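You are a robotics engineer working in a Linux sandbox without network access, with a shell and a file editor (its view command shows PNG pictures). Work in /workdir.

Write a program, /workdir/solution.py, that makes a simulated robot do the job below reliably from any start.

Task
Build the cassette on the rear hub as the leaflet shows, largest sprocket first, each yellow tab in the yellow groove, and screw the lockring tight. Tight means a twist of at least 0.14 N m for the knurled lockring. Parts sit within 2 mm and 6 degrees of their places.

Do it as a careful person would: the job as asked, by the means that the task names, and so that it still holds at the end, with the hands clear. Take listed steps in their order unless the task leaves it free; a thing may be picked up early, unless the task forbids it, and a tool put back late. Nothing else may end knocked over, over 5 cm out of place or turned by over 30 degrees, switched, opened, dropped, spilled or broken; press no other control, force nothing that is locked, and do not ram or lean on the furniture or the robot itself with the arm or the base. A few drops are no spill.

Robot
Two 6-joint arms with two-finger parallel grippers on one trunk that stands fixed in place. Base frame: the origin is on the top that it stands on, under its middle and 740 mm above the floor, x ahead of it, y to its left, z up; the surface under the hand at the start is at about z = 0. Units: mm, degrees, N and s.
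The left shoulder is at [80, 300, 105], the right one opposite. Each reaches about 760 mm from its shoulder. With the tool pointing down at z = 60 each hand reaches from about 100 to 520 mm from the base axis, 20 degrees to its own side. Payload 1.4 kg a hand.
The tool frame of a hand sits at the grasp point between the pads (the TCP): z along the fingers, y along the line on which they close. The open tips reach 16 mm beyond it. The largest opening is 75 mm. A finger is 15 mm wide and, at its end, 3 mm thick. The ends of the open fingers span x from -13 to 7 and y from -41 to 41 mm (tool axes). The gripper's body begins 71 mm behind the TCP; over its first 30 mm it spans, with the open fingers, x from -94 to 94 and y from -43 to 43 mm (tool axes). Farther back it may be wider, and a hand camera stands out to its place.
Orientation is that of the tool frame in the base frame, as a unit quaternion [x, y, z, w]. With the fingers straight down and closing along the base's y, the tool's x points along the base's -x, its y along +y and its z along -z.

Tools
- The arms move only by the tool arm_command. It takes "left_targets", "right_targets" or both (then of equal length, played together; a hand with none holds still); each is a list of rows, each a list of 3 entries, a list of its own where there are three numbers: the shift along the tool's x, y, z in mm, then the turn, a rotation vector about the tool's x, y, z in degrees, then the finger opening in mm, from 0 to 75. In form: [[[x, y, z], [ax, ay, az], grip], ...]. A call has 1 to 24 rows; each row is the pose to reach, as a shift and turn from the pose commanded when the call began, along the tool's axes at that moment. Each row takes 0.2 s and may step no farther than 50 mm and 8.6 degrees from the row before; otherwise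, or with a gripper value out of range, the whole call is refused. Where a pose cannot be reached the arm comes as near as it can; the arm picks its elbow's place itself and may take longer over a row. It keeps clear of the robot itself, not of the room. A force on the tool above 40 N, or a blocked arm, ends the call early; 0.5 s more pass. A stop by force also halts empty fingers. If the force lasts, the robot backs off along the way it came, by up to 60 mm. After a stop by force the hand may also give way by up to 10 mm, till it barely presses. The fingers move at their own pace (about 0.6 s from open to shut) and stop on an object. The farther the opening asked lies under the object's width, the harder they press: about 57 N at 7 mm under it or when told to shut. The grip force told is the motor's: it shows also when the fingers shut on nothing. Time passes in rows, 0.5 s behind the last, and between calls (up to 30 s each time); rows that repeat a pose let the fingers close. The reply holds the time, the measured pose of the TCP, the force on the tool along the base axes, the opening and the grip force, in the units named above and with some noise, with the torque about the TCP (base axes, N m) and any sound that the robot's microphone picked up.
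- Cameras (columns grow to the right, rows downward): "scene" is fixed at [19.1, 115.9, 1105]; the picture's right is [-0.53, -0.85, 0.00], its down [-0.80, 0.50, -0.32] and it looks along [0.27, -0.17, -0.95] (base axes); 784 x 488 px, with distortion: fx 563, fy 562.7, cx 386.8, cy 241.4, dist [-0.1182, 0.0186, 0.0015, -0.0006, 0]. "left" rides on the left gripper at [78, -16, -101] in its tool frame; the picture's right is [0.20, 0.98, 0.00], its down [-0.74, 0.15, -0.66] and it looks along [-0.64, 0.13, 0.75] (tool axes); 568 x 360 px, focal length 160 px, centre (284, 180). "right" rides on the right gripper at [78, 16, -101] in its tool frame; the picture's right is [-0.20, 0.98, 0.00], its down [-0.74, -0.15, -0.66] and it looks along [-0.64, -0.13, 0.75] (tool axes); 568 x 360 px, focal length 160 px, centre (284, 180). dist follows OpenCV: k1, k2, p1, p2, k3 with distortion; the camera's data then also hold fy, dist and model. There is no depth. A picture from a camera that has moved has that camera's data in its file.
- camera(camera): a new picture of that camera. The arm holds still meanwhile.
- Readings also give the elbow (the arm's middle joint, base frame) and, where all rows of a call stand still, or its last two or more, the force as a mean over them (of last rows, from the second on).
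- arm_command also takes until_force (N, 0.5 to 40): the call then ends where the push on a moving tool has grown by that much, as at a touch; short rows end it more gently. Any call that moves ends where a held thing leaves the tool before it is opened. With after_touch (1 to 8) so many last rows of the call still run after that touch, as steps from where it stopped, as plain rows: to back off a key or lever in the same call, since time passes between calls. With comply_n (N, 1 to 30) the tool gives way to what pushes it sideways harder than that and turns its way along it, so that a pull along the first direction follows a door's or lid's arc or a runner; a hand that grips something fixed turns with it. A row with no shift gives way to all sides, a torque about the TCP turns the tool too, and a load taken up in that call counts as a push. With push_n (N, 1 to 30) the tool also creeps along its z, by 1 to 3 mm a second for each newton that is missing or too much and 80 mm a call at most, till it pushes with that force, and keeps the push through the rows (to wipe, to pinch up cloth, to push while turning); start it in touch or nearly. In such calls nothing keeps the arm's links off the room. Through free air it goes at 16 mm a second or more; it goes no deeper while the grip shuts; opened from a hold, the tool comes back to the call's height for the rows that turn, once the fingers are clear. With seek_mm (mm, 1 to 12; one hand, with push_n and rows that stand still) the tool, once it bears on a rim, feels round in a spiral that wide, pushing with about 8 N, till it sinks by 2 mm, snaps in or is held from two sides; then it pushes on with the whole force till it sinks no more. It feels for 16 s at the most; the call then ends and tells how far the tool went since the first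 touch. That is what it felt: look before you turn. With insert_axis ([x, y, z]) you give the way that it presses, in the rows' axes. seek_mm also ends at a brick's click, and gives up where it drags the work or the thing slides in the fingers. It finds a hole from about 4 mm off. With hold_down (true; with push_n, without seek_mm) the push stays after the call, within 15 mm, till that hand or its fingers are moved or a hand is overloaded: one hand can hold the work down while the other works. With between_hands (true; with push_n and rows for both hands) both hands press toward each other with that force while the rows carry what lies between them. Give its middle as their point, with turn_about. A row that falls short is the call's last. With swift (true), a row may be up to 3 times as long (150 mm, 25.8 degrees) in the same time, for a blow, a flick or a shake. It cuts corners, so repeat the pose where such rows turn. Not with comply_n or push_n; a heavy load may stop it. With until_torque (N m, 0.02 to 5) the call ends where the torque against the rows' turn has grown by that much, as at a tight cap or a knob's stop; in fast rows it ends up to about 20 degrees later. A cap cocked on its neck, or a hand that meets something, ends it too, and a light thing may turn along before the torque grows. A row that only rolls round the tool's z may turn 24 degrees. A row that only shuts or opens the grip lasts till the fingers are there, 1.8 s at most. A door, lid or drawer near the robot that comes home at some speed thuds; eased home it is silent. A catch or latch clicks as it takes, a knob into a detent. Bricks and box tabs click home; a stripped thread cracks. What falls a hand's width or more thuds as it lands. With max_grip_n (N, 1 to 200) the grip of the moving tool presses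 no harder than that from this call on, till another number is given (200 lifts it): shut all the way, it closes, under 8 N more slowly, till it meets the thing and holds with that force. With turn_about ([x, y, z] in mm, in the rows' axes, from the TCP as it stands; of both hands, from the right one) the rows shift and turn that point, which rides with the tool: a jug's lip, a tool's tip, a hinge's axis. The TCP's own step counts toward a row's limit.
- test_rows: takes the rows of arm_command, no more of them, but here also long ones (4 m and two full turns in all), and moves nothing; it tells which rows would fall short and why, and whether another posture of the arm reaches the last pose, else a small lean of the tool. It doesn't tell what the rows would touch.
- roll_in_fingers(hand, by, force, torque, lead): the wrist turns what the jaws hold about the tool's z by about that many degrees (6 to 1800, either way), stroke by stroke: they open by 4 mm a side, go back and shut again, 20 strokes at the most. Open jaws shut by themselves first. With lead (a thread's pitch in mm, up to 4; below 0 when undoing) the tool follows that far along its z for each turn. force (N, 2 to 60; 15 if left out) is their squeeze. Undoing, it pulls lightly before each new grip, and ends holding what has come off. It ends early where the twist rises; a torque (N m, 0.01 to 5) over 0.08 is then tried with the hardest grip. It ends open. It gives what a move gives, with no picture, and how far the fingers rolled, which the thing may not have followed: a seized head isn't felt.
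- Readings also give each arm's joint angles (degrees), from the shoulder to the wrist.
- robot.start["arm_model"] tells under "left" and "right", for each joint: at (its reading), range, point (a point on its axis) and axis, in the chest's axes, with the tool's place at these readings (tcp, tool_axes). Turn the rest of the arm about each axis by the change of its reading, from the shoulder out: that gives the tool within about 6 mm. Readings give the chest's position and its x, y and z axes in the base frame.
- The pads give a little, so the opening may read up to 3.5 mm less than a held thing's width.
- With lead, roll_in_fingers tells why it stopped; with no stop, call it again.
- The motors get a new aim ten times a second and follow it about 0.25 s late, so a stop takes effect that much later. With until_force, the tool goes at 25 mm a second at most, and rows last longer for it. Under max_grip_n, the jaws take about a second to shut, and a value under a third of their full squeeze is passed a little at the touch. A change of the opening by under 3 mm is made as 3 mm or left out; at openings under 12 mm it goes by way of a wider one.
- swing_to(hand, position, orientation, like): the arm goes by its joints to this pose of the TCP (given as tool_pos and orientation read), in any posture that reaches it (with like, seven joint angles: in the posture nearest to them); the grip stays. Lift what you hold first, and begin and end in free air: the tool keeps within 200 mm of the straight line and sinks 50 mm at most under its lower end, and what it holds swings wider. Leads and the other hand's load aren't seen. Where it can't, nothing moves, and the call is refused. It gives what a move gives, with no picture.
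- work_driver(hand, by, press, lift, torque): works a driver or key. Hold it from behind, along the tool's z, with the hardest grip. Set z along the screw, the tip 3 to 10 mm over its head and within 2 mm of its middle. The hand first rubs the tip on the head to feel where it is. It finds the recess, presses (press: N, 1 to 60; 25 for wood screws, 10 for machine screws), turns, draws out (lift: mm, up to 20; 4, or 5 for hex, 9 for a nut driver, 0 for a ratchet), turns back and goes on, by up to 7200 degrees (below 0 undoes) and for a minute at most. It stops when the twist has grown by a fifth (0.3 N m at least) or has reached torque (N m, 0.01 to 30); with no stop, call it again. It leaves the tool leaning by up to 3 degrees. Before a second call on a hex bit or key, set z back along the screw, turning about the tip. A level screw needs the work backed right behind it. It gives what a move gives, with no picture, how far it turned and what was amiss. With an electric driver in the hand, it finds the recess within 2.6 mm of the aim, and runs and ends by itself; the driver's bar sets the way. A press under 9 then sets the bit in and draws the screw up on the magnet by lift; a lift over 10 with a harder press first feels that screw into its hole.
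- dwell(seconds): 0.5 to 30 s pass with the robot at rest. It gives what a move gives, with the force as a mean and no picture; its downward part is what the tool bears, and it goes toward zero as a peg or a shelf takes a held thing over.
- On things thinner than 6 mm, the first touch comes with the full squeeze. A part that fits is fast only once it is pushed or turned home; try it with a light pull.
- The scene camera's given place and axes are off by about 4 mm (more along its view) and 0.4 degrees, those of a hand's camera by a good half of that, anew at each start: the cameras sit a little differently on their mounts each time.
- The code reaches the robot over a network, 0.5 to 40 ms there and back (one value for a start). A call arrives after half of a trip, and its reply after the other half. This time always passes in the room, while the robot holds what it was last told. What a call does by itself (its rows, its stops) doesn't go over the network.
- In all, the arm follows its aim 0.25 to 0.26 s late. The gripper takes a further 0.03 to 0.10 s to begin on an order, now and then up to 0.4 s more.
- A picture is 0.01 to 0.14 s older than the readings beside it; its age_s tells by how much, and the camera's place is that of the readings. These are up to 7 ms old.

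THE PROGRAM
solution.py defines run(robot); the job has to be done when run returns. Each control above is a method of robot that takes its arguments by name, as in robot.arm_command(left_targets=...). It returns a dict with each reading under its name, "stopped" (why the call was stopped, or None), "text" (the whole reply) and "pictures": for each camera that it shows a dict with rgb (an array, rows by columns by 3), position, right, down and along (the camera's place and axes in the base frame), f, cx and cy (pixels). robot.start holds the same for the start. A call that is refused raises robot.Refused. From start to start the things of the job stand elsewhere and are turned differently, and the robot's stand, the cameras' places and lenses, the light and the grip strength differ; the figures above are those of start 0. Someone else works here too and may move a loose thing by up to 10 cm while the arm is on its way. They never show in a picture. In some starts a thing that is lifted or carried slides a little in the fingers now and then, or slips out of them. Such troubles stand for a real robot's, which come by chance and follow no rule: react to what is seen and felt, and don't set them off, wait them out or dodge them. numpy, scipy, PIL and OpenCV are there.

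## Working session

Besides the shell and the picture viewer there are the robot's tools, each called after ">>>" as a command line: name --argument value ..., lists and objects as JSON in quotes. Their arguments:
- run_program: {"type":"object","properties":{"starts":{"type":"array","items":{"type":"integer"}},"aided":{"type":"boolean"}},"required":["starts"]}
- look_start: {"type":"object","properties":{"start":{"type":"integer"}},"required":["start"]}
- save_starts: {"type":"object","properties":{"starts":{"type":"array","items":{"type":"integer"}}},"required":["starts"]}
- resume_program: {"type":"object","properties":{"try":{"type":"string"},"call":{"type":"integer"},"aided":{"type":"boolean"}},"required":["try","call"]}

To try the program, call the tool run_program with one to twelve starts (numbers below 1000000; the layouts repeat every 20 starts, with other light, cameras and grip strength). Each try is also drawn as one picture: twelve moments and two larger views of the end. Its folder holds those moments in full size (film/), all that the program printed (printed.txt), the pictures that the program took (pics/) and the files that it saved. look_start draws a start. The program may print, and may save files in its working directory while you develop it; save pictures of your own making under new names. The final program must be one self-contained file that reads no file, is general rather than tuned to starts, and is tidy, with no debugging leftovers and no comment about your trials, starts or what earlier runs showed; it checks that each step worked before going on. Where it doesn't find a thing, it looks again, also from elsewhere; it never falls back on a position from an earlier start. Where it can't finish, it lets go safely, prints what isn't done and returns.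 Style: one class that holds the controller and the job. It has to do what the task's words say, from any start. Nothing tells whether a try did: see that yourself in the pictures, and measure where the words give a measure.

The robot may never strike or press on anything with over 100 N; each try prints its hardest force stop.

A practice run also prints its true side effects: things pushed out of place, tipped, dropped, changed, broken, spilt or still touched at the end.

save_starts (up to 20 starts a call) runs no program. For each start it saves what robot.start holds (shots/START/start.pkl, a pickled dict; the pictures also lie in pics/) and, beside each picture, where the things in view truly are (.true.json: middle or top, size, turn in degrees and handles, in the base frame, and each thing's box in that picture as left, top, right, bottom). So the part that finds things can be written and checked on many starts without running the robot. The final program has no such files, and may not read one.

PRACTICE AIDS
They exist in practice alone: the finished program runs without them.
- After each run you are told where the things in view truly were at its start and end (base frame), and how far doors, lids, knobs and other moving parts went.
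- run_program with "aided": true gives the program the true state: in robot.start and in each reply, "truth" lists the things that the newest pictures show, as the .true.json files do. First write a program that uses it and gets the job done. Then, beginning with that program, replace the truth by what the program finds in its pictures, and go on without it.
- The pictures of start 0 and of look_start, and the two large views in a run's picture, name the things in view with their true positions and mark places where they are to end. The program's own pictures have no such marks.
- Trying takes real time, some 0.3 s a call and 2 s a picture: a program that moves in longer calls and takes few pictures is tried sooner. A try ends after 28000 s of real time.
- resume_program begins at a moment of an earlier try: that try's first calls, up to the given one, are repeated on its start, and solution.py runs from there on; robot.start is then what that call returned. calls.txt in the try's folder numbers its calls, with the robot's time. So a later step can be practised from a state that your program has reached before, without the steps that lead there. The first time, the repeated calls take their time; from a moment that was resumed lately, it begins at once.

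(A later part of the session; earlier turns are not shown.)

View /workdir/tmp/a.png

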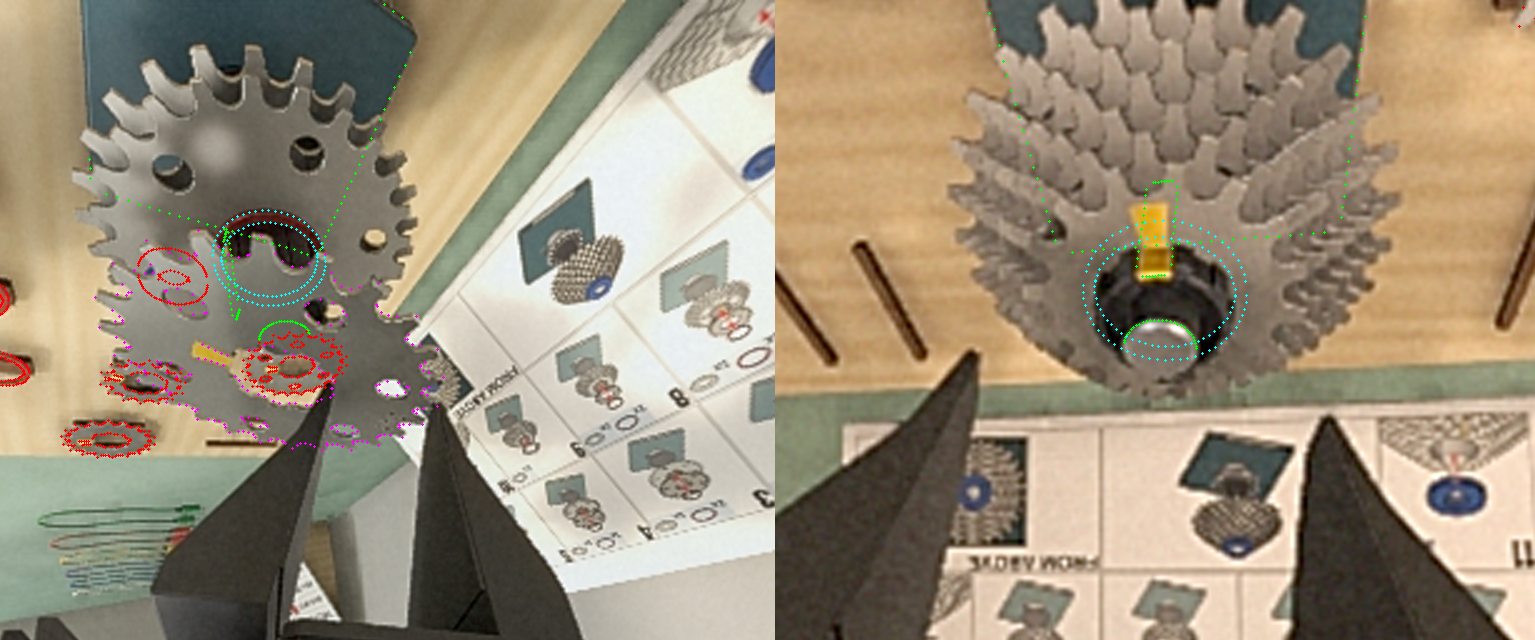

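```bash
cd /workdir; wc src/*.py | tail -30; cat src/vis.py
```

```text
   21   100  1685 src/dbg.py
   92   360  5386 src/dev.py
   13    39   938 src/hook.py
  653  4651 35284 src/job.py
  310  2047 14500 src/vis.py
   27    68  1655 src/x1.py
   23    60  1378 src/x10.py
   18    45   993 src/x11.py
   16    48   896 src/x2.py
   18    56  1187 src/x3.py
   29    76  1690 src/x4.py
   18    57  1034 src/x5.py
   22   114  1480 src/x6.py
   25    57  1196 src/x7.py
   20    44  1099 src/x8.py
   23    52  1157 src/x9.py
   63   217  4123 src/xlib.py
    8    33   463 src/y1.py
   11    38   513 src/y10.py
   26    92  1807 src/y11.py
   19    58  1231 src/y12.py
    5    10   129 src/y2.py
   19    57  1266 src/y3.py
   17    44   752 src/y4.py
   19    50  1123 src/y5.py
   16    54  1207 src/y6.py
   31   207  1908 src/y7.py
   15    42   499 src/y8.py
   41   232  2684 src/y9.py
 1796 10051 97327 total
from itertools import product

import cv2
import numpy as np
from numpy.linalg import inv, norm
from scipy.spatial.transform import Rotation


class Bag:
    def __init__(self, **fields):
        vars(self).update(fields)


# Poses are 4 x 4 matrices, in mm and degrees.


def rvec(M):
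    return np.degrees(Rotation.from_matrix(M[:3, :3]).as_rotvec())


def pose(x=0, y=0, z=0, ax=0, ay=0, az=0):
    M = np.eye(4)
    M[:3, :3], M[:3, 3] = cv2.Rodrigues(np.radians(np.array([ax, ay, az], float)))[0], (x, y, z)
    return M


def six(M):
    return np.r_[M[:3, 3], rvec(M)]


def apply(M, P):
    return np.asarray(P) @ M[:3, :3].T + M[:3, 3]


def gap(goal, M):
    """From M to the goal: shift and turn along the base's axes."""
    return np.r_[goal[:3, 3] - M[:3, 3], rvec(goal @ inv(M))]


def nudged(M, step):
    return pose(*M[:3, 3] + step[:3], *step[3:]) @ pose(0, 0, 0, *rvec(M))


def bearing(v):
    return np.degrees(np.arctan2(v[1], v[0]))


def yaw_of(M):
    return bearing([M[0, 0] + M[1, 1], M[1, 0] - M[0, 1]])


def tilt_of(M):
    return np.degrees(np.arccos(np.clip(M[2, 2], -1, 1)))


def wrap(a, period=360):
    return (a + period / 2) % period - period / 2


def spread(*sigmas):
    return np.diag(np.square(np.array(sigmas, float)))


# Edge models. A row holds a point, its outward normal, its tangent, the height of the wall under it,
# weights on log RGB that give more inside the edge than outside, and a weight on mere brightness steps.
# A part's origin is the middle of its top face, with x towards its yellow tab.

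METAL, YELLOW, RED, BLUE = (-1, 0, 1, .5), (.5, .5, -1, 0), (1, -1, 0, 0), (-1, 0, 1, 0)
DARK, LIGHT = (-.33, -.33, -.33, 0), (.33, .33, .33, 0)


def arc(r, angles, colour=DARK, x=0, z=0, out=1, wall=0):
    a = np.radians(angles)
    N = np.c_[np.cos(a), np.sin(a), 0 * a]
    return np.c_[N * r + [x, 0, z], out * N, np.cross([0, 0, 1], N), np.tile([wall, *colour], (len(a), 1))]


def circle(r, n, colour=DARK, **more):
    return arc(r, np.arange(n) * 360 / n, colour, **more)


def line(a, b, n, normal, colour, wall=0):
    a, b = np.array(a, float), np.array(b, float)
    P = a + (b - a) * ((np.arange(n) + .5) / n)[:, None]
    return np.c_[P, np.tile([*normal, *(b - a) / norm(b - a), wall, *colour], (n, 1))]


def moved(M, model):
    R = M[:3, :3].T
    return np.c_[apply(M, model[:, :3]), model[:, 3:6] @ R, model[:, 6:9] @ R, model[:, 9:]]


def sprocket(teeth, thick):
    pitch = 6.4 / np.sin(np.pi / teeth)
    notch = arc(4, [115, 148, 180, 212, 245], METAL, x=pitch, out=-1, wall=1.8)
    rows = [moved(pose(az=90 + k * 360 / teeth), notch) for k in range(teeth)]
    rows += [moved(pose(az=90 + 180 / teeth), circle(pitch + 2.3, teeth, METAL, wall=1.8)),
             *(arc(r, np.r_[first:330:40] + a, METAL, out=-1, wall=1.8) for r, first in ((16.1, 40), (17.4, 60)) for a in (-4, 4))]
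    if teeth >= 20:
        hole = circle(min(5.2, pitch - 36.3), 10, METAL, x=pitch - 13.3, out=-1, wall=1.8)
        rows += [moved(pose(az=a), hole) for a in range(30, 360, 60)]
    rows += [moved(pose(az=9 * s), line((17, 0, 0), (min(26, pitch - 5), 0, 0), 5, (0, s, 0), YELLOW)) for s in (-1, 1)]
    return Bag(name=f'{teeth}-tooth sprocket', kind='sprocket', radius=pitch + 2, thick=thick, rest=16 + thick,
               edges=np.vstack(rows), colour=METAL, probes=[(pitch - 5.5, pitch + 4.5), (19.5, 12)])


def spacer():
    edges = np.vstack([circle(20.25, 60, RED, wall=2.5), circle(17.7, 60, RED, out=-1, wall=2.5)])
    return Bag(name='spacer', kind='spacer', radius=20.25, thick=2.5, rest=18.5, edges=edges, colour=RED,
               probes=[(19, 24), (19, 14)])


def lockring():
    edges = np.vstack([circle(19.2, 72, BLUE, wall=6.5), circle(8.6, 24, BLUE, out=-1, wall=6.5)])
    return Bag(name='lockring', kind='lockring', radius=19.2, thick=6.5, rest=20.7, edges=edges, colour=(-.4, 0, .4, 0),
               probes=[(15, 25), (15, 25), (14, 3)])


def hub():
    """The origin is the top of the splines, with x towards the yellow groove."""
    side = line((59.75, -56, -121.3), (59.75, 56, -121.3), 24, (1, 0, 0), BLUE, wall=8.7)
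    rows = [moved(pose(az=a), side) for a in (90, 180, 270)] + [side[[0, 1, 2, -3, -2, -1]]]
    rows += [line((15.8, 3.9 * s, -35), (15.8, 3.9 * s, -1), 12, (0, s, 0), YELLOW) for s in (-1, 1)]
    rows += [line((r, -2.8, z), (r, 2.8, z), 8, (0, 0, s), YELLOW) for r, z, s in ((15, .3, 1), (15.8, -36.6, -1))]
    return Bag(name='hub', kind='hub', radius=85, thick=121.3, rest=140.8, edges=np.vstack(rows), colour=(-.4, .1, .3, 0),
               probes=[(54, 88), (45, 88)])


def finger_corners(width, side):
    corners = [(6.2, 0, 15), (-5.6, 0, 14.3), (-36.4, 0, -28.4), (7.4, 2.2, 14.5), (8.9, 6.3, -14.5), (9.8, 21.6, -53.9)]
    return (np.array(corners) + [0, width / 2, 0]) * [1, side, 1]


def finger_edges(width):
    rows = []
    for s in (-1, 1):
        near, far, back, outer, knee, root = finger_corners(width, s)
        rows += [line(near, far, 4, (0, -s, 0), DARK), line(far, back, 16, (0, -s, 0), DARK), line(near, outer, 2, (1, 0, 1), DARK),
                 line(outer, knee, 10, (0, s, 0), DARK), line(knee, root, 14, (0, s, 0), DARK)]
    return np.vstack(rows)


# Pictures.


def sharpened(image):
    """The picture with the edges of a blurred camera steepened to those of a sharp one."""
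    detail = image - cv2.GaussianBlur(image, (0, 0), 1.3)
    for amount in np.arange(0, 3, .4):
        sharp = (image + amount * detail).clip(0, 255)
        fine, coarse = (np.hypot(*np.gradient(cv2.GaussianBlur(sharp.mean(2), (0, 0), s))) for s in (.5, 1.5))
        edges = (coarse > np.percentile(coarse, 97)) & (coarse >= .97 * cv2.dilate(coarse, np.ones((3, 3))))
        if np.median(cv2.dilate(fine, np.ones((2, 2)))[edges] / coarse[edges]) > 2.1:
            break
    return sharp


def make_view(picture):
    image = sharpened(picture['rgb'].astype(np.float32))
    axes = np.array([picture['right'], picture['down'], picture['along']], float).T
    return Bag(image=image, log=np.log(cv2.GaussianBlur(image, (0, 0), .6) + 12), free=np.ones(image.shape[:2], np.float32),
               f=picture['f'], c=np.array([picture['cx'], picture['cy']]) - .5, pose=pose(*picture['position'], *rvec(axes)))


def project(view, P):
    return P[..., :2] / np.maximum(P[..., 2:], 1) * view.f + view.c


def sample(image, uv, how=cv2.INTER_LINEAR):
    uv = uv.clip(-9999, 9999).astype(np.float32)
    return cv2.remap(image, uv[..., 0], uv[..., 1], how)


def patch(view, points, margin):
    """The part of the picture that these points (camera frame) span, widened or narrowed by a margin."""
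    mask = np.zeros(view.free.shape, np.uint8)
    hull = cv2.convexHull(project(view, points).clip(-3000, 3000).round().astype(np.int32))
    cv2.fillConvexPoly(mask, hull, 1)
    return cv2.polylines(mask, [hull], True, int(margin > 0), 2 * abs(margin)) > 0


def outline(view, M, model):
    """The model's visible edge points, their pixels and their normals in the picture."""
    P = model[:, :3].copy()
    P[:, 2] -= model[:, 9] * (((inv(M)[:3, 3] - P) * model[:, 3:6]).sum(1) > 0)
    uv = project(view, apply(M, P))
    t = project(view, apply(M, P + .1 * model[:, 6:9])) - uv
    n = np.c_[t[:, 1], -t[:, 0]] / (norm(t, axis=1)[:, None] + 1e-12)
    n *= np.sign(((project(view, apply(M, P + .1 * model[:, 3:6])) - uv) * n).sum(1))[:, None]
    return P, uv, n


def contrast_of(step, model):
    """How much a step in log RGB across each edge looks like that edge."""
    return np.maximum((step * model[..., 10:13]).sum(-1), model[..., 13] * abs(step.mean(-1)) - (model[..., 13] == 0) - .03)


def score(view, Ms, model, reach=1.3):
    """For each pose: the share of the unhidden edges that show their contrast."""
    P, _, n = outline(view, Ms[0], model)
    uv = project(view, P @ Ms[:, :3, :3].transpose(0, 2, 1) + Ms[:, None, :3, 3])
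    inner, outer = uv - reach * n, uv + reach * n
    contrast = contrast_of(sample(view.log, inner) - sample(view.log, outer), model)
    free = sample(view.free, inner) * sample(view.free, outer) > .99
    return ((4 * contrast).clip(-1, 1) * free).sum(1) / np.maximum(free.sum(1), .35 * len(model))


def refine(view, M, model, guess, cov):
    """Pull the pose M (camera frame) onto the picture's edges; cov tells how far from the guess it may lie."""
    prior, swell = np.diag([0.] * 6 + [6]), 0
    prior[:6, :6] = inv(cov)
    for r in (3, 2, 1.5, 1.2, 1.2):
        P, uv, n = outline(view, M, model)
        s = np.arange(-r - 1, r + 1.01, .25)
        along = uv[:, None] + (s + swell)[None, :, None] * n[:, None]
        tone, colour = sample(view.log, along), sample(view.image, along, cv2.INTER_CUBIC)
        contrast = contrast_of(tone[:, :-8] - tone[:, 8:], model[:, None])
        slope, s = norm(colour[:, 2:-6] - colour[:, 6:-2], axis=2), s[4:-4]
        merit = contrast.clip(0, .3) * (np.sqrt(slope) if r < 2.5 else 1) * np.exp(-.5 * (s / (1.5 * r)) ** 2)
        k = merit.argmax(1)
        away = abs(s - s[k][:, None])
        peak = np.maximum(merit - .6 * merit.max(1)[:, None], 0) * (away < 1.3) + 1e-9 * (away == 0)
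        found = uv + (peak @ s / peak.sum(1) + swell)[:, None] * n
        trust = (contrast[np.arange(len(k)), k] / .2).clip(0, 1) ** 2 * (k > 0) * (k < len(s) - 1)
        trust *= sample(view.free, along).min(1) > .99
        for _ in range(3):
            C = apply(M, P)
            depth, nf = np.maximum(C[:, 2:], 1), n * view.f
            miss = ((project(view, C) - found) * n).sum(1) + swell
            grad = np.c_[nf, -(nf * C[:, :2] / depth).sum(1)] / depth @ M[:3, :3]
            J = np.c_[grad, np.radians(np.cross(P, grad)), np.ones(len(P))]
            w = 2 * trust / (1 + (3 * miss / r) ** 2)
            H = J.T @ (J * w[:, None]) + prior
            x = -np.linalg.solve(H, J.T @ (w * miss) + prior @ np.r_[six(inv(guess) @ M), swell])
            M, swell = M @ pose(*x[:6]), swell + x[6]
    step = six(inv(guess) @ M)
    return Bag(M=M, cov=inv(H)[:6, :6], step=step, surprise=step @ prior[:6, :6] @ step, swell=swell,
               score=score(view, M[None], model)[0], rms=np.sqrt(w @ miss ** 2 / max(w.sum(), 1e-6)))


def search(view, guess, model, cov):
    """The best fit of the model near the guess (camera frame)."""
    pixels = np.sqrt(np.trace(cov[:3, :3]) + np.trace(cov[3:, 3:]) / 4) * view.f / norm(guess[:3, 3])
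    if pixels < 1.2:
        return refine(view, guess, model, guess, cov)
    random, x, tries = np.random.default_rng(0), np.zeros((1, 6)), int(np.clip(40 * pixels ** 2, 200, 5000))
    for scale, n, reach in ((1.3, tries, 2.2), (.3, tries // 3, 1.6)):
        x = np.vstack([x, x[random.integers(len(x), size=n)] + scale * random.normal(size=(n, 6)) @ np.linalg.cholesky(cov).T])
        steps = np.tile(np.eye(4), (len(x), 1, 1))
        steps[:, :3, :3], steps[:, :3, 3] = Rotation.from_rotvec(x[:, 3:], degrees=True).as_matrix(), x[:, :3]
        x = x[np.argsort(-score(view, guess @ steps, model[::1 + len(model) // 130], reach))[:8]]
    return max((refine(view, guess @ pose(*step), model, guess, cov) for step in x[:3]), key=lambda fit: fit.score)


def tab_angle(view, M):
    """At which angle the sprocket at M (camera frame) shows its yellow tab, or None."""
    uv = project(view, apply(M, [circle(r, 180)[:, :3] for r in (18.3, 19.3)]))
    yellow = sample(view.log, uv).mean(0) @ YELLOW[:3]
    free = sample(view.free, uv).min(0) > .99
    yellow = np.where(free, yellow - np.median(yellow[free]), np.nan) if free.any() else free * np.nan
    bump = np.nan_to_num(sum(np.roll(yellow, k) * (1 if abs(k) < 5 else -.6) for k in range(-10, 11)) / 9)
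    return wrap(2 * bump.argmax()) if bump.max() > .2 else None


def candidates(view, thing, count, far):
    """Level poses, nearer than x = far, where the picture shows a round patch of the thing's size and colour."""
    cell, height = 1.5, min(thing.rest, 20)
    X, Y = np.meshgrid(np.arange(40, 640, cell), view.pose[1, 3] + np.arange(-400, 400, cell), indexing='ij')
    P = apply(inv(view.pose), np.dstack([X, Y, X * 0 + height]))
    uv = project(view, P)
    tint = sample(view.log, uv) @ np.float32(thing.colour[:3])
    free = (sample(view.free, uv) > .99) & (P[..., 2] > 20) & (norm(P, axis=2) < (600 if thing.kind == 'hub' else 330))
    total, known = np.zeros_like(tint), np.zeros_like(tint)
    for radii, way in product(thing.probes, circle(1, 20)[:, :2]):
        inner, outer = (tuple(-(r * way / cell).round().astype(int)) for r in radii)
        both = np.roll(free, inner, (0, 1)) & np.roll(free, outer, (0, 1))
        total += (4 * (np.roll(tint, inner, (0, 1)) - np.roll(tint, outer, (0, 1)))).clip(-1, 1) * both
        known += both
    merit, poses = cv2.GaussianBlur(total / np.maximum(known, 15 * len(thing.probes)), (0, 0), .7) * (X < far), []
    while len(poses) < count and merit.max() > .3:
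        k = np.unravel_index(merit.argmax(), merit.shape)
        merit[np.hypot(X - X[k], Y - Y[k]) < 25] = 0
        poses.append(pose(X[k], Y[k], thing.rest))
    return poses


def identify(view, thing, M, loose):
    """Fit the thing at a candidate's place; the score is low unless its outline and its yellow mark agree too."""
    guess = inv(view.pose) @ M
    ray = np.r_[inv(guess)[:3, 3], 0, 0, 0]
    if thing.kind == 'hub':
        plate = thing.edges[thing.edges[:, 10] < 0]
        guess = max((guess @ pose(x, y, az=a) for x, y, a in product(*[range(-12, 13, 6)] * 2, range(0, 90, 4))),
                    key=lambda T: score(view, T[None], plate, 3)[0])
        guess = search(view, guess @ pose(z=-121), moved(pose(z=121), plate), spread(4, 4, 6, 3, 3, 3)).M @ pose(z=121)
        fits = [search(view, guess @ pose(az=a), thing.edges, spread(3, 3, 3, 1, 1, 1)) for a in range(0, 360, 90)]
        for fit in fits:
            fit.score = min(fit.score, score(view, fit.M[None], thing.edges[len(plate):])[0] + .1)
        return max(fits, key=lambda fit: fit.score)
    if thing.kind == 'sprocket':
        guess = guess @ pose(az=tab_angle(view, guess) or 0)
        ray = np.r_[inv(guess)[:3, 3], 0, 0, 0]
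    fit = search(view, guess, thing.edges, spread(2, 2, loose, loose, loose, 2.5) + 1e-4 * np.outer(ray, ray))
    fit.score = min(fit.score, score(view, fit.M[None], thing.edges[:len(thing.edges) // 2], 1)[0])
    if thing.kind == 'sprocket':
        angle = tab_angle(view, fit.M)
        fit.score *= angle is not None and abs(angle) < 6
    else:
        fit.score -= .12
    return fit
```

```bash
cd /workdir; sed -n 1,420p src/job.py
```

```text
# The arms.

JOINTS = [0, 1, 3, 4, 5, 6]
FRICTION = (.3, .75, .55, .42, .38, .42)  # degrees by which a moving joint trails its aim
PLAY = np.array([.17, 0, 0, 0, 0, 0])  # degrees by which a link can lie off its motor, either way
MARGIN = np.array([5, 5, 11, 6, 8, 8])  # degrees that a plan keeps from the joints' limits
STIFFNESS = np.array([1.3, 1.3, 1.3, .45, .3, .18])  # N m per degree that a joint lies off its aim
SCATTER = np.array([.16, .12, .4, .16, .14, .14])  # degrees by which a moved joint misses
TIP = pose(6.8, 0, 15)  # the fingers' lowest corner when the hand leans back
BODY = np.array([(x, y, z) for x in (-94, -45, 0, 45, 94) for y in (-50, 0, 50) for z in (-71, -120)])
BOARD, CRUISE = 9, 185  # heights of the board, and of the fingertips on their way
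SHOULDER, CAP = -35.7, 7.3  # heights over the top of the splines: where the first sprocket lies, and the axle's bright cap
THREAD_START, THREAD_END = 14.8, 8.3  # and the lockring's top when it is set on, and when it is home
TIGHT = .3  # N m on the wrist: the twist that is asked for, the wrist's friction and a reserve


def forward(arm, q, part=np.eye(4)):
    """The pose of the tool (or of a part in it) at the joint angles q, and its change per degree of each joint."""
    M, axes, points = np.eye(4), [], []
    for axis, point, angle in zip(arm.axes, arm.points, q - arm.rest):
        axes.append(M[:3, :3] @ axis)
        points.append(apply(M, point))
        turn = pose(0, 0, 0, *axis * angle)
        turn[:3, 3] = point - turn[:3, :3] @ point
        M = M @ turn
    M = M @ arm.flange @ part
    return M, np.vstack([np.radians(np.cross(axes, M[:3, 3] - np.array(points))).T, np.array(axes).T])


def solve(arm, goal, q, margin=2, offset=0):
    """Joint angles for a pose of the tool, and by how much they miss it. Out of reach, the hand leans further."""
    weight, low, high = np.array([1, 1, 1, .7, .7, .7]), arm.limits[:, 0] + margin, arm.limits[:, 1] - margin
    for _ in range(30):
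        M, J = forward(arm, q + offset, TIP)
        miss, J = gap(goal @ TIP, M) * weight, J * weight[:, None]
        step = np.linalg.solve(J.T @ J + .001 * np.eye(6), J.T @ miss)
        J = J * ~((q <= low) & (step < 0) | (q >= high) & (step > 0))
        step = np.linalg.solve(J.T @ J + .001 * np.eye(6), J.T @ miss)
        before, q = q, np.clip(q + step / max(1, abs(step).max() / 20), low, high)
        if abs(q - before).max() < .01:
            break
    return q, norm(miss)


def between(A, B, t):
    M = A @ pose(0, 0, 0, *rvec(inv(A) @ B) * t)
    M[:3, 3] = A[:3, 3] + (B[:3, 3] - A[:3, 3]) * t
    return M


def chain(keys, step, turn):
    """Poses along the straight lines from key to key."""
    poses = []
    for A, B in zip(keys, keys[1:]):
        way = gap(B, A)
        n = int(max(norm(way[:3]) / step, norm(way[3:]) / turn)) + 1
        poses += [between(A, B, k / n) for k in range(1, n + 1)]
    return poses


def hand(lean, x=0, y=0, z=0):
    """The tool's pose with the fingertips at this place, the camera towards +x and the hand leaning that way."""
    return pose(x, y, z, ay=lean) @ pose(ax=180) @ inv(TIP)


def raised(M, height):
    return pose(z=max(0, height - (M @ TIP)[2, 3])) @ M


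class Trouble(Exception):
    """A step did not work and cannot be mended."""


class Cassette:
    def __init__(self, robot):
        self.robot, self.hub, self.parts, self.stack = robot, hub(), [], []
        for teeth in range(28, 14, -2):
            self.parts += [sprocket(teeth, 1.8), spacer()]
        self.parts += [sprocket(14, 1.8), sprocket(12, 4.3), lockring()]
        self.things = [self.hub] + self.parts
        self.arms = [self.make_arm(side, robot.start) for side in ('left', 'right')]
        for k, item in enumerate(self.arms + self.things):
            item.slot, item.M = slice(6 * k, 6 * k + 6), None
        self.doubt = np.zeros((6 * k + 6, 6 * k + 6))
        for arm in self.arms:
            joints = inv(forward(arm, arm.q)[1])
            self.doubt[arm.slot, arm.slot] = joints @ spread(5, 5, 5, 3, 3, 3) @ joints.T

    # Moving.

    def make_arm(self, side, start):
        model, chest = start['arm_model'][side], pose(*start['chest position'])
        axes = np.array(model['axis'])[JOINTS]
        arm = Bag(side=side, axes=axes / norm(axes, axis=1)[:, None], points=apply(chest, model['point'])[JOINTS],
                  rest=np.array(model['at'])[JOINTS], limits=np.array(model['range'])[JOINTS],
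                  flange=chest @ pose(*model['tcp'], *rvec(np.array(model['tool_axes']).T)), offset=np.zeros(6), grip=75,
                  held=None, lag=np.c_[np.zeros(6), FRICTION], lag_doubt=np.tile(spread(.3, .15), (6, 1, 1)))
        arm.limits[2, 0] = 45  # a straighter elbow follows its aim badly
        arm.q = arm.rest
        self.read(arm, start)
        arm.aim = arm.motors
        view = make_view(start['pictures'][side])
        tool = inv(view.pose) @ self.tool(arm)
        arm.mount = inv(search(view, tool, finger_edges(arm.width), spread(4, 4, 4, .3, .3, .3)).M)
        return arm

    def read(self, arm, reply):
        side = arm.side
        told = pose(*reply[side + '_tool_pos'], *Rotation.from_quat(reply[side + '_orientation']).as_rotvec(degrees=True))
        arm.motors = solve(arm, told, np.array(reply[side + '_joint angles'])[JOINTS], -30)[0]
        arm.q = np.clip(arm.q, arm.motors - PLAY, arm.motors + PLAY)
        arm.width, arm.torque = reply[side + '_width'], np.array(reply[side + '_wrist_torque'])

    def tool(self, arm):
        """Where the tool is believed to be."""
        return forward(arm, arm.q + arm.offset)[0]

    def command(self, arm, aims, **options):
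        origin, before = inv(forward(arm, arm.aim)[0]), arm.q
        rows = [six(origin @ forward(arm, aim)[0]).tolist() for aim in aims]
        reply = self.robot.arm_command(**{arm.side + '_targets': [[row[:3], row[3:], arm.grip] for row in rows]}, **options)
        for aim in aims:
            arm.q = np.clip(arm.q, aim - arm.lag @ [1, 1] - PLAY, aim - arm.lag @ [1, -1] + PLAY)
        self.read(arm, reply)
        cut = reply['stopped'] or 'out of reach' in reply['text']
        arm.aim = arm.motors if cut else aims[-1]
        travel = abs(arm.q - before)
        self.loosen(arm, *.01 + .04 * travel + np.minimum(travel, [.15, 0, 0, 0, .15, .15]))
        arm.lag_doubt += spread(.025 + .008 * travel.max(), .01 + .004 * travel.max())
        if cut:
            arm.lag[:, 0], arm.lag_doubt[:, 0, 0] = 0, .5
        if arm.held and arm.width < arm.held_width - 4:
            arm.held.last, arm.held = self.tool(arm) @ arm.hold, None
            raise Trouble('it slipped out of the fingers')
        return not cut

    def play(self, arm, path, free=True, **options):
        """Follow a list of joint angles; False if stopped. A moving joint is led by what its friction holds it back,
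        and a still one is aimed at the middle of its friction, where it stays put."""
        aims, mark, way = [arm.aim], arm.q, np.zeros(6)
        for q in path:
            moving = abs(q - mark) > .02
            way, mark = np.where(moving, np.sign(q - mark), way), np.where(moving, q, mark)
            if not free:
                way = np.clip((q - arm.q) / .15, -1, 1)
            aim = q + arm.lag[:, 0] + (arm.lag[:, 1] + PLAY) * way + (arm.motors - arm.q) * (1 - abs(way))
            aim = np.clip(aim, arm.limits[:, 0] + .3, arm.limits[:, 1] - .3)
            step = gap(forward(arm, aim)[0], forward(arm, aims[-1])[0])
            aims += list(np.linspace(aims[-1], aim, int(max(norm(step[:3]) / 42, norm(step[3:]) / 7.5)) + 2)[1:])
        for k in range(1, len(aims), 24):
            if not self.command(arm, aims[k:k + 24], **options):
                return False
        for j in np.flatnonzero(way * free):
            h = np.array([1, way[j]])
            gain = arm.lag_doubt[j] @ h / (h @ arm.lag_doubt[j] @ h + SCATTER[j] ** 2)
            arm.lag[j] += gain * np.clip(q[j] + PLAY[j] * way[j] - arm.motors[j], -.7, .7)
            arm.lag_doubt[j] -= np.outer(gain, h @ arm.lag_doubt[j])
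        return True

    def follow(self, arm, goals, **options):
        path = [arm.q]
        for goal in goals:
            path.append(solve(arm, goal, path[-1], offset=arm.offset)[0])
        return self.play(arm, path[1:], **options)

    def go(self, arm, *goals, step=30, **options):
        """Move the tool along straight lines, easing off at the end."""
        poses = chain([self.tool(arm), *goals], step, 6)
        if step > 6:
            poses[-1:] = [between(([self.tool(arm)] + poses)[-2], poses[-1], t) for t in (.65, .9, 1)]
        return self.follow(arm, poses, **options)

    def travel(self, arm, goal):
        """Move the tool over the hub's height to the goal."""
        here = self.tool(arm)
        direct = all(self.clearance(M) > 40 for M in chain([here, goal], 20, 10)) and not arm.held
        low = max((here @ TIP)[2, 3], (goal @ TIP)[2, 3], 60)
        return self.go(arm, *(raised(M, low if direct else CRUISE) for M in (here, goal)), goal)

    def settle(self, arm, goal, part, within):
        """Bring a part (pose in the tool) within these bounds of the goal, by those joints that are worth their scatter."""
        axes, resting = np.kron(np.eye(2), goal[:3, :3].T) / np.array(within)[:, None], False
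        for tries in range(20):
            M, J = forward(arm, arm.q + arm.offset, part)
            miss, J = axes @ gap(goal, M), axes @ J
            best, step = .8 * miss @ miss, None
            for use in product((0, 1), repeat=6):
                K = J * use
                x = np.linalg.solve(K.T @ K + .05 * np.eye(6), K.T @ miss)
                cost = norm(miss - K @ x) ** 2 + norm(.4 * SCATTER * K) ** 2
                if cost < best:
                    best, step = cost, x
            if abs(miss).max() < 1 + tries / 25 or step is None or abs(step).max() > 5:
                if resting:
                    break
                resting = self.play(arm, [arm.q])
            else:
                resting = not self.play(arm, [arm.q + step * share for share in (.2, .6, 1)])

    def jaws(self, arm, opening, force=200):
        arm.grip, arm.held = float(np.clip(opening, 0, 75)), None
        self.command(arm, [arm.aim] * (6 if opening < arm.width else 4), max_grip_n=force)

    def post(self, arm, x, y, z, lean=0):
        return pose(x, y, az=bearing(arm.points[0, :2] - (x, y))) @ hand(lean, z=z)

    def park(self, arm):
        goal = self.post(arm, arm.points[0, 0] + 170, arm.points[0, 1] * 1.35, CRUISE)
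        if norm(gap(goal, self.tool(arm))[:3]) > 40:
            self.travel(arm, goal)

    def clearance(self, tool):
        """How far the hand keeps from the hub and its sprockets."""
        points = apply(tool, np.vstack([BODY, finger_corners(60, 1), finger_corners(60, -1)]))
        if self.hub.M is None:
            return points[:, 2].min() - 130
        x, y, z = apply(inv(self.hub.M), points).T
        return np.maximum(np.hypot(x, y) - 60, z - 9).min()

    # Seeing. One Kalman filter holds the joints' unknown offsets and the poses of all things.

    def loosen(self, item, *sigmas):
        self.doubt[item.slot, item.slot] += spread(*sigmas)

    def put(self, thing, M, *sigmas, like=None):
        """Believe that the thing is at M, either on its own or fixed to another thing."""
        thing.M = M
        self.doubt[thing.slot] = self.doubt[like.slot] if like else 0
        self.doubt[:, thing.slot] = self.doubt[:, like.slot] if like else 0
        self.loosen(thing, *sigmas)

    def in_sight(self, view, thing):
        """The thing's edges that neither the hub nor what is on it hides."""
        rows, eye = thing.edges, view.pose[:3, 3]
        if thing is self.hub:
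            front = bearing(apply(inv(thing.M), eye))
            flanges = [arc(29.5, front + np.r_[45:131:12, -45:-131:-12], z=z, wall=2.2) for z in (-41.4, -94.1)]
            rows = np.vstack([rows, *flanges, arc(8.5, front + np.arange(-84, 85, 6), LIGHT, z=CAP)])
        if self.hub.M is None:
            return rows
        points, eye = apply(inv(self.hub.M) @ thing.M, rows[:, :3]), apply(inv(self.hub.M), eye)
        seen = np.ones(len(rows), bool)
        discs = [(17, z - 3) for z in range(-120, 4, 4)] + [(29.5, -44), (29.5, -97)]
        for r, z in discs + [(part.radius, part.seat) for part in self.stack if part is not thing]:
            t = ((z - points[:, 2]) / (eye[2] - points[:, 2]))[:, None]
            inside = norm(points[:, :2] * (1 - t) + t * eye[:2], axis=1) < r + 1
            seen &= ~inside | (points[:, 2] > z - .5) | (r == 17) & (rows[:, 12] == YELLOW[2]) & (thing is self.hub)
        return rows[seen]

    def worth(self, view, thing):
        """About how much the picture can tell of the thing."""
        P = apply(inv(view.pose) @ thing.M, self.in_sight(view, thing)[:, :3])
        if len(P) < 20 or (view.pose[2, 3] - thing.M[2, 3]) < .3 * norm(P, axis=1).min():
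            return 0
        free = (sample(view.free, project(view, P)[None])[0] > .99) & (P[:, 2] > 20)
        return (free * (100 / norm(P, axis=1)) ** 2).sum() * (free.sum() > (25 if thing in self.stack else .3 * len(thing.edges)))

    def locate(self, arm, view, thing, start=None, least=.5):
        """Fit the thing in the picture and correct all beliefs by it; None if it is not where it should be."""
        guess, edges = inv(view.pose) @ thing.M, self.in_sight(view, thing)
        H = np.zeros((6, len(self.doubt)))
        H[:, arm.slot], H[:, thing.slot] = -forward(arm, arm.q + arm.offset, inv(self.tool(arm)) @ thing.M)[1], np.eye(6)
        H = np.kron(np.eye(2), thing.M[:3, :3].T) @ H
        ray = np.r_[inv(guess)[:3, 3], 0, 0, 0]
        S = H @ self.doubt @ H.T + .003 ** 2 * np.outer(ray, ray) + spread(*[.001 * norm(ray)] * 3, .2, .2, .2)
        fit = search(view, guess, edges, S) if start is None else refine(view, start, edges, guess, S)
        self.note('fit', thing, fit)
        if fit.score < least or fit.surprise > 40:
            return None
        gain = self.doubt @ H.T @ inv(S)
        self.doubt -= gain @ (S - fit.cov) @ gain.T
        for _ in range(1 + (norm(fit.step) > 3)):
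            change = gain @ six(inv(thing.M) @ view.pose @ fit.M)
            for item in self.arms:
                item.offset = item.offset + change[item.slot]
            for item in self.things:
                item.M = None if item.M is None else nudged(item.M, change[item.slot])
            view.pose = self.tool(arm) @ arm.mount
        return fit

    def look(self, arm, target=None):
        """Take a picture and fit what the hand holds, the target and the best landmarks."""
        view = make_view(self.robot.camera(camera=arm.side)['pictures'][arm.side])
        view.pose, view.found, camera = self.tool(arm) @ arm.mount, [], inv(arm.mount)
        for points in finger_corners(arm.width, 1), finger_corners(arm.width, -1), list(product((-35, 25), (-65, 65), (-55, -110))):
            view.free[patch(view, apply(camera, points), 2)] = 0
        self.note('picture', arm, view)
        if arm.held:
            self.see_held(arm, view)
        covered = [part for k, part in enumerate(self.stack[:-1]) if k and (part.kind == 'spacer' or k < len(self.stack) - 2)]
        worth = {thing: self.worth(view, thing) * (.4 if thing.kind == 'spacer' else 1)
                 for thing in self.things if thing.M is not None and thing not in covered}
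        marks = sorted((thing for thing in worth if worth[thing] > 6), key=worth.get, reverse=True)[:6]
        for thing in marks + [target] * (target not in marks + [None]):
            if self.locate(arm, view, thing):
                view.found.append(thing)
        self.note('looked', arm, view)
        return view

    def see_held(self, arm, view):
        """Find the held part between the fingers, also if it has slid."""
        guess, edges, axes = inv(arm.mount) @ arm.hold, arm.held.edges, np.kron(np.eye(2), arm.hold[:3, :3])
        fit, slid = (search(view, guess, edges, axes.T @ cov @ axes) for cov in (spread(.7, .3, .7, 1, 2, 1), spread(4, 1, 4, 3, 8, 5)))
        self.note('held', arm.held, fit, slid)
        fit = slid if slid.score > fit.score + .06 else fit
        arm.hold, view.hold_score = arm.mount @ fit.M, fit.score
        rim, bore = (apply(fit.M, circle(r, 24, z=-arm.held.thick / 2)[:, :3]) for r in (arm.held.radius + 1, 16))
        view.free[patch(view, rim, 2) & (~patch(view, bore, -1) | (arm.held.kind == 'lockring'))] = 0

    def spot(self, arm, view, things):
        """Search the whole picture for those of these things whose place is not known."""
        found, lost = [], [thing for thing in things if thing.M is None and thing is not arm.held]
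        for thing in {thing.name: thing for thing in lost}.values():
            far = 550 if thing is self.hub else self.hub.M[0, 3] + 150 - thing.radius
            for M in candidates(view, thing, 7 if thing.kind == 'spacer' else 3, far):
                found.append((thing.name, identify(view, thing, M, 1 if view.found else 3)))
                self.note('candidate', thing, M, found[-1][1], 0)
        for name, fit in sorted(found, key=lambda entry: -entry[1].score):
            thing, M = next((thing for thing in lost if thing.name == name and thing.M is None), None), view.pose @ fit.M
            if thing and fit.score > .56 and all(other.M is None or norm(other.M[:2, 3] - M[:2, 3]) > .8 * max(other.radius, thing.radius)
                                                 for other in self.things):
                self.put(thing, pose(*M[:2, 3], thing.rest, az=yaw_of(M)), 50, 50, .15, .1, .1, 20)
                if self.locate(arm, view, thing, fit.M):
                    view.found.append(thing)
                    thing.home = getattr(thing, 'home', thing.M)
                else:
                    thing.M = None

    def survey(self, wanted, places, height):
        """Look from one place after another until all these things are found."""
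        for x, y in places:
            if all(thing.M is not None for thing in wanted):
                break
            arm, other = self.arms[::1 if y > 0 else -1]
            goal = self.post(arm, x, y, height)
            self.park(other)
            self.jaws(arm, 75)
            self.travel(arm, goal if self.clearance(goal) > 25 else raised(goal, CRUISE))
            self.spot(arm, self.look(arm), wanted)
        return all(thing.M is not None for thing in wanted)

    def find_all(self):
        if not self.survey([self.hub], product((300, 230, 370), (-130, 130, -10, -280, 280)), CRUISE):
            raise Trouble('the hub was not found')
        x, y = self.hub.M[:2, 3]
        self.survey(self.parts, [(x + dx, y + dy) for dx in (-100, 10) for dy in (-260, -130, 130, 260)], 80)

    # Picking up.

    def grips(self, part):
        """The ways to take the part, with their costs. A part that is too wide for the jaws is taken between a tooth
        of its bore and its rim, with the fingertips hardly showing below it."""
        wide, keyed = part.radius > 36, part.kind == 'sprocket'
        depth = part.thick + (1.2 if wide else 2.5 if part.thick < 4 else .5 if keyed else -.5)
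        depth = min(depth, part.M[2, 3] - BOARD - .5)
        tilt = 20 if wide else 14 if part.thick < 4 else 10 * keyed
        turns = range(-100, 101, 40) if wide else range(-40, 41, 10) if part.kind == 'spacer' else range(-60, 61, 10)
        for arm, turn, side, lean in product(self.arms, turns, (1, -1) if wide else (0,), (10, *range(14, 43, 2))):
            to_part, to_hub = (bearing(arm.points[0] - thing.M[:3, 3]) for thing in (part, self.hub))
            to_hub = wrap(to_hub - yaw_of(self.hub.M))
            if keyed:
                yaw = at_hub = turn + 90 * side
                dip = min((-100, -62, -20, 20, 62, 100), key=lambda a: abs(a - turn))
            else:
                yaw, at_hub, dip = turn - yaw_of(part.M) + (yaw_of(self.hub.M) if part.kind == 'spacer' else to_part), to_hub, to_hub
            askew = abs(wrap(yaw + yaw_of(part.M) - to_part)) + abs(at_hub - to_hub)
            h, slope = depth - part.thick / 2, np.tan(np.radians(lean))
            grip = hand(lean, (min(h / slope, 11.5) - h * slope) / 2, side * (part.radius + 16) / 2, -depth)
            cost = abs(lean - 14) + .05 * askew + .02 * norm(arm.points[0] - part.M[:3, 3]) + keyed * (((turn - dip) / 15) ** 2 + (dip / 45) ** 2)
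            yield Bag(arm=arm, part=part, wide=wide, tilt=tilt, below=depth - part.thick, lean=lean, turn=dip, at=turn, cost=cost,
                      frame=pose(az=yaw - at_hub + dip), grip=pose(az=yaw) @ grip, width=part.radius - 16 if wide else 2 * part.radius)

    def plan(self, part):
        """The cheapest grip that has room and reaches both the part and the hub."""
        for plan in sorted(self.grips(part), key=lambda plan: plan.cost):
            goals = [self.top(plan) @ pose(z=z, ay=t) @ inv(plan.frame) @ plan.grip for z, t in ((0, 8 * plan.wide), (12, plan.tilt))]
            if self.has_room(plan) and self.reaches(plan.arm, part.M @ plan.grip, *goals) and self.allowed(plan):
                return plan
        raise Trouble('no grip reaches it')

    def reaches(self, arm, *goals):
        return all(solve(arm, goal, arm.rest, MARGIN)[1] < .5 for goal in goals)

    def allowed(self, plan):
        """Whether the robot lets the hand come this near to its own body."""
        arm, goal = plan.arm, plan.part.M @ plan.grip
        inwards = (arm.points[0] - goal[:3, 3]) * [1, 1, 0]
        goals = raised(self.tool(arm), CRUISE), raised(goal, CRUISE), pose(*8 * inwards / norm(inwards) - [0, 0, 5]) @ goal
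        origin = inv(forward(arm, arm.aim)[0])
        rows = [six(origin @ forward(arm, solve(arm, goal, arm.rest, offset=arm.offset)[0])[0]).tolist() for goal in goals]
        return 'row 3' not in self.robot.test_rows(**{arm.side + '_targets': [[row[:3], row[3:], 60] for row in rows]})['text']

    def has_room(self, plan):
        tool = plan.part.M @ plan.grip
        tips = apply(tool, [(x, y * (plan.width / 2 + 10), 15) for x in (-8, 8) for y in (-1, 1)])
        others = [other for other in self.parts if other is not plan.part and other.M is not None and other not in self.stack]
        if self.clearance(tool) < 5 or norm((tool @ plan.arm.mount)[:2, 3] - plan.arm.points[0, :2]) < 105:
            return False
        return all(norm(tips[:, :2] - other.M[:2, 3], axis=1).min() > other.radius + 2 for other in others)

    def below(self, plan, hold):
        """How far the fingertip that is nearer to the part's middle stands out under it."""
        tips = apply(inv(hold), [finger_corners(plan.width, side)[0] for side in (-1, 1)])
        return -plan.part.thick - (tips[norm(tips[:, :2], axis=1).argmin(), 2] if plan.wide else tips[:, 2].mean())

    def watch(self, arm, part):
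        """Look at a part that should be in plain sight, and tell how far the fingers reach under it."""
        if not any(part in self.look(arm, part).found for _ in range(2)):
            part.last, part.M = part.M, None
            raise Trouble('it was not where it had been seen')
        return inv(self.tool(arm)) @ part.M

    def pick(self, plan):
        arm, part, within = plan.arm, plan.part, .7 if plan.wide else 1
        self.park(self.arms[arm is self.arms[0]])
        arm.grip = min(75, plan.width + 13)
        self.travel(arm, pose(z=50) @ part.M @ plan.grip)
        for height, step in (10, 20), (0, 4):
```

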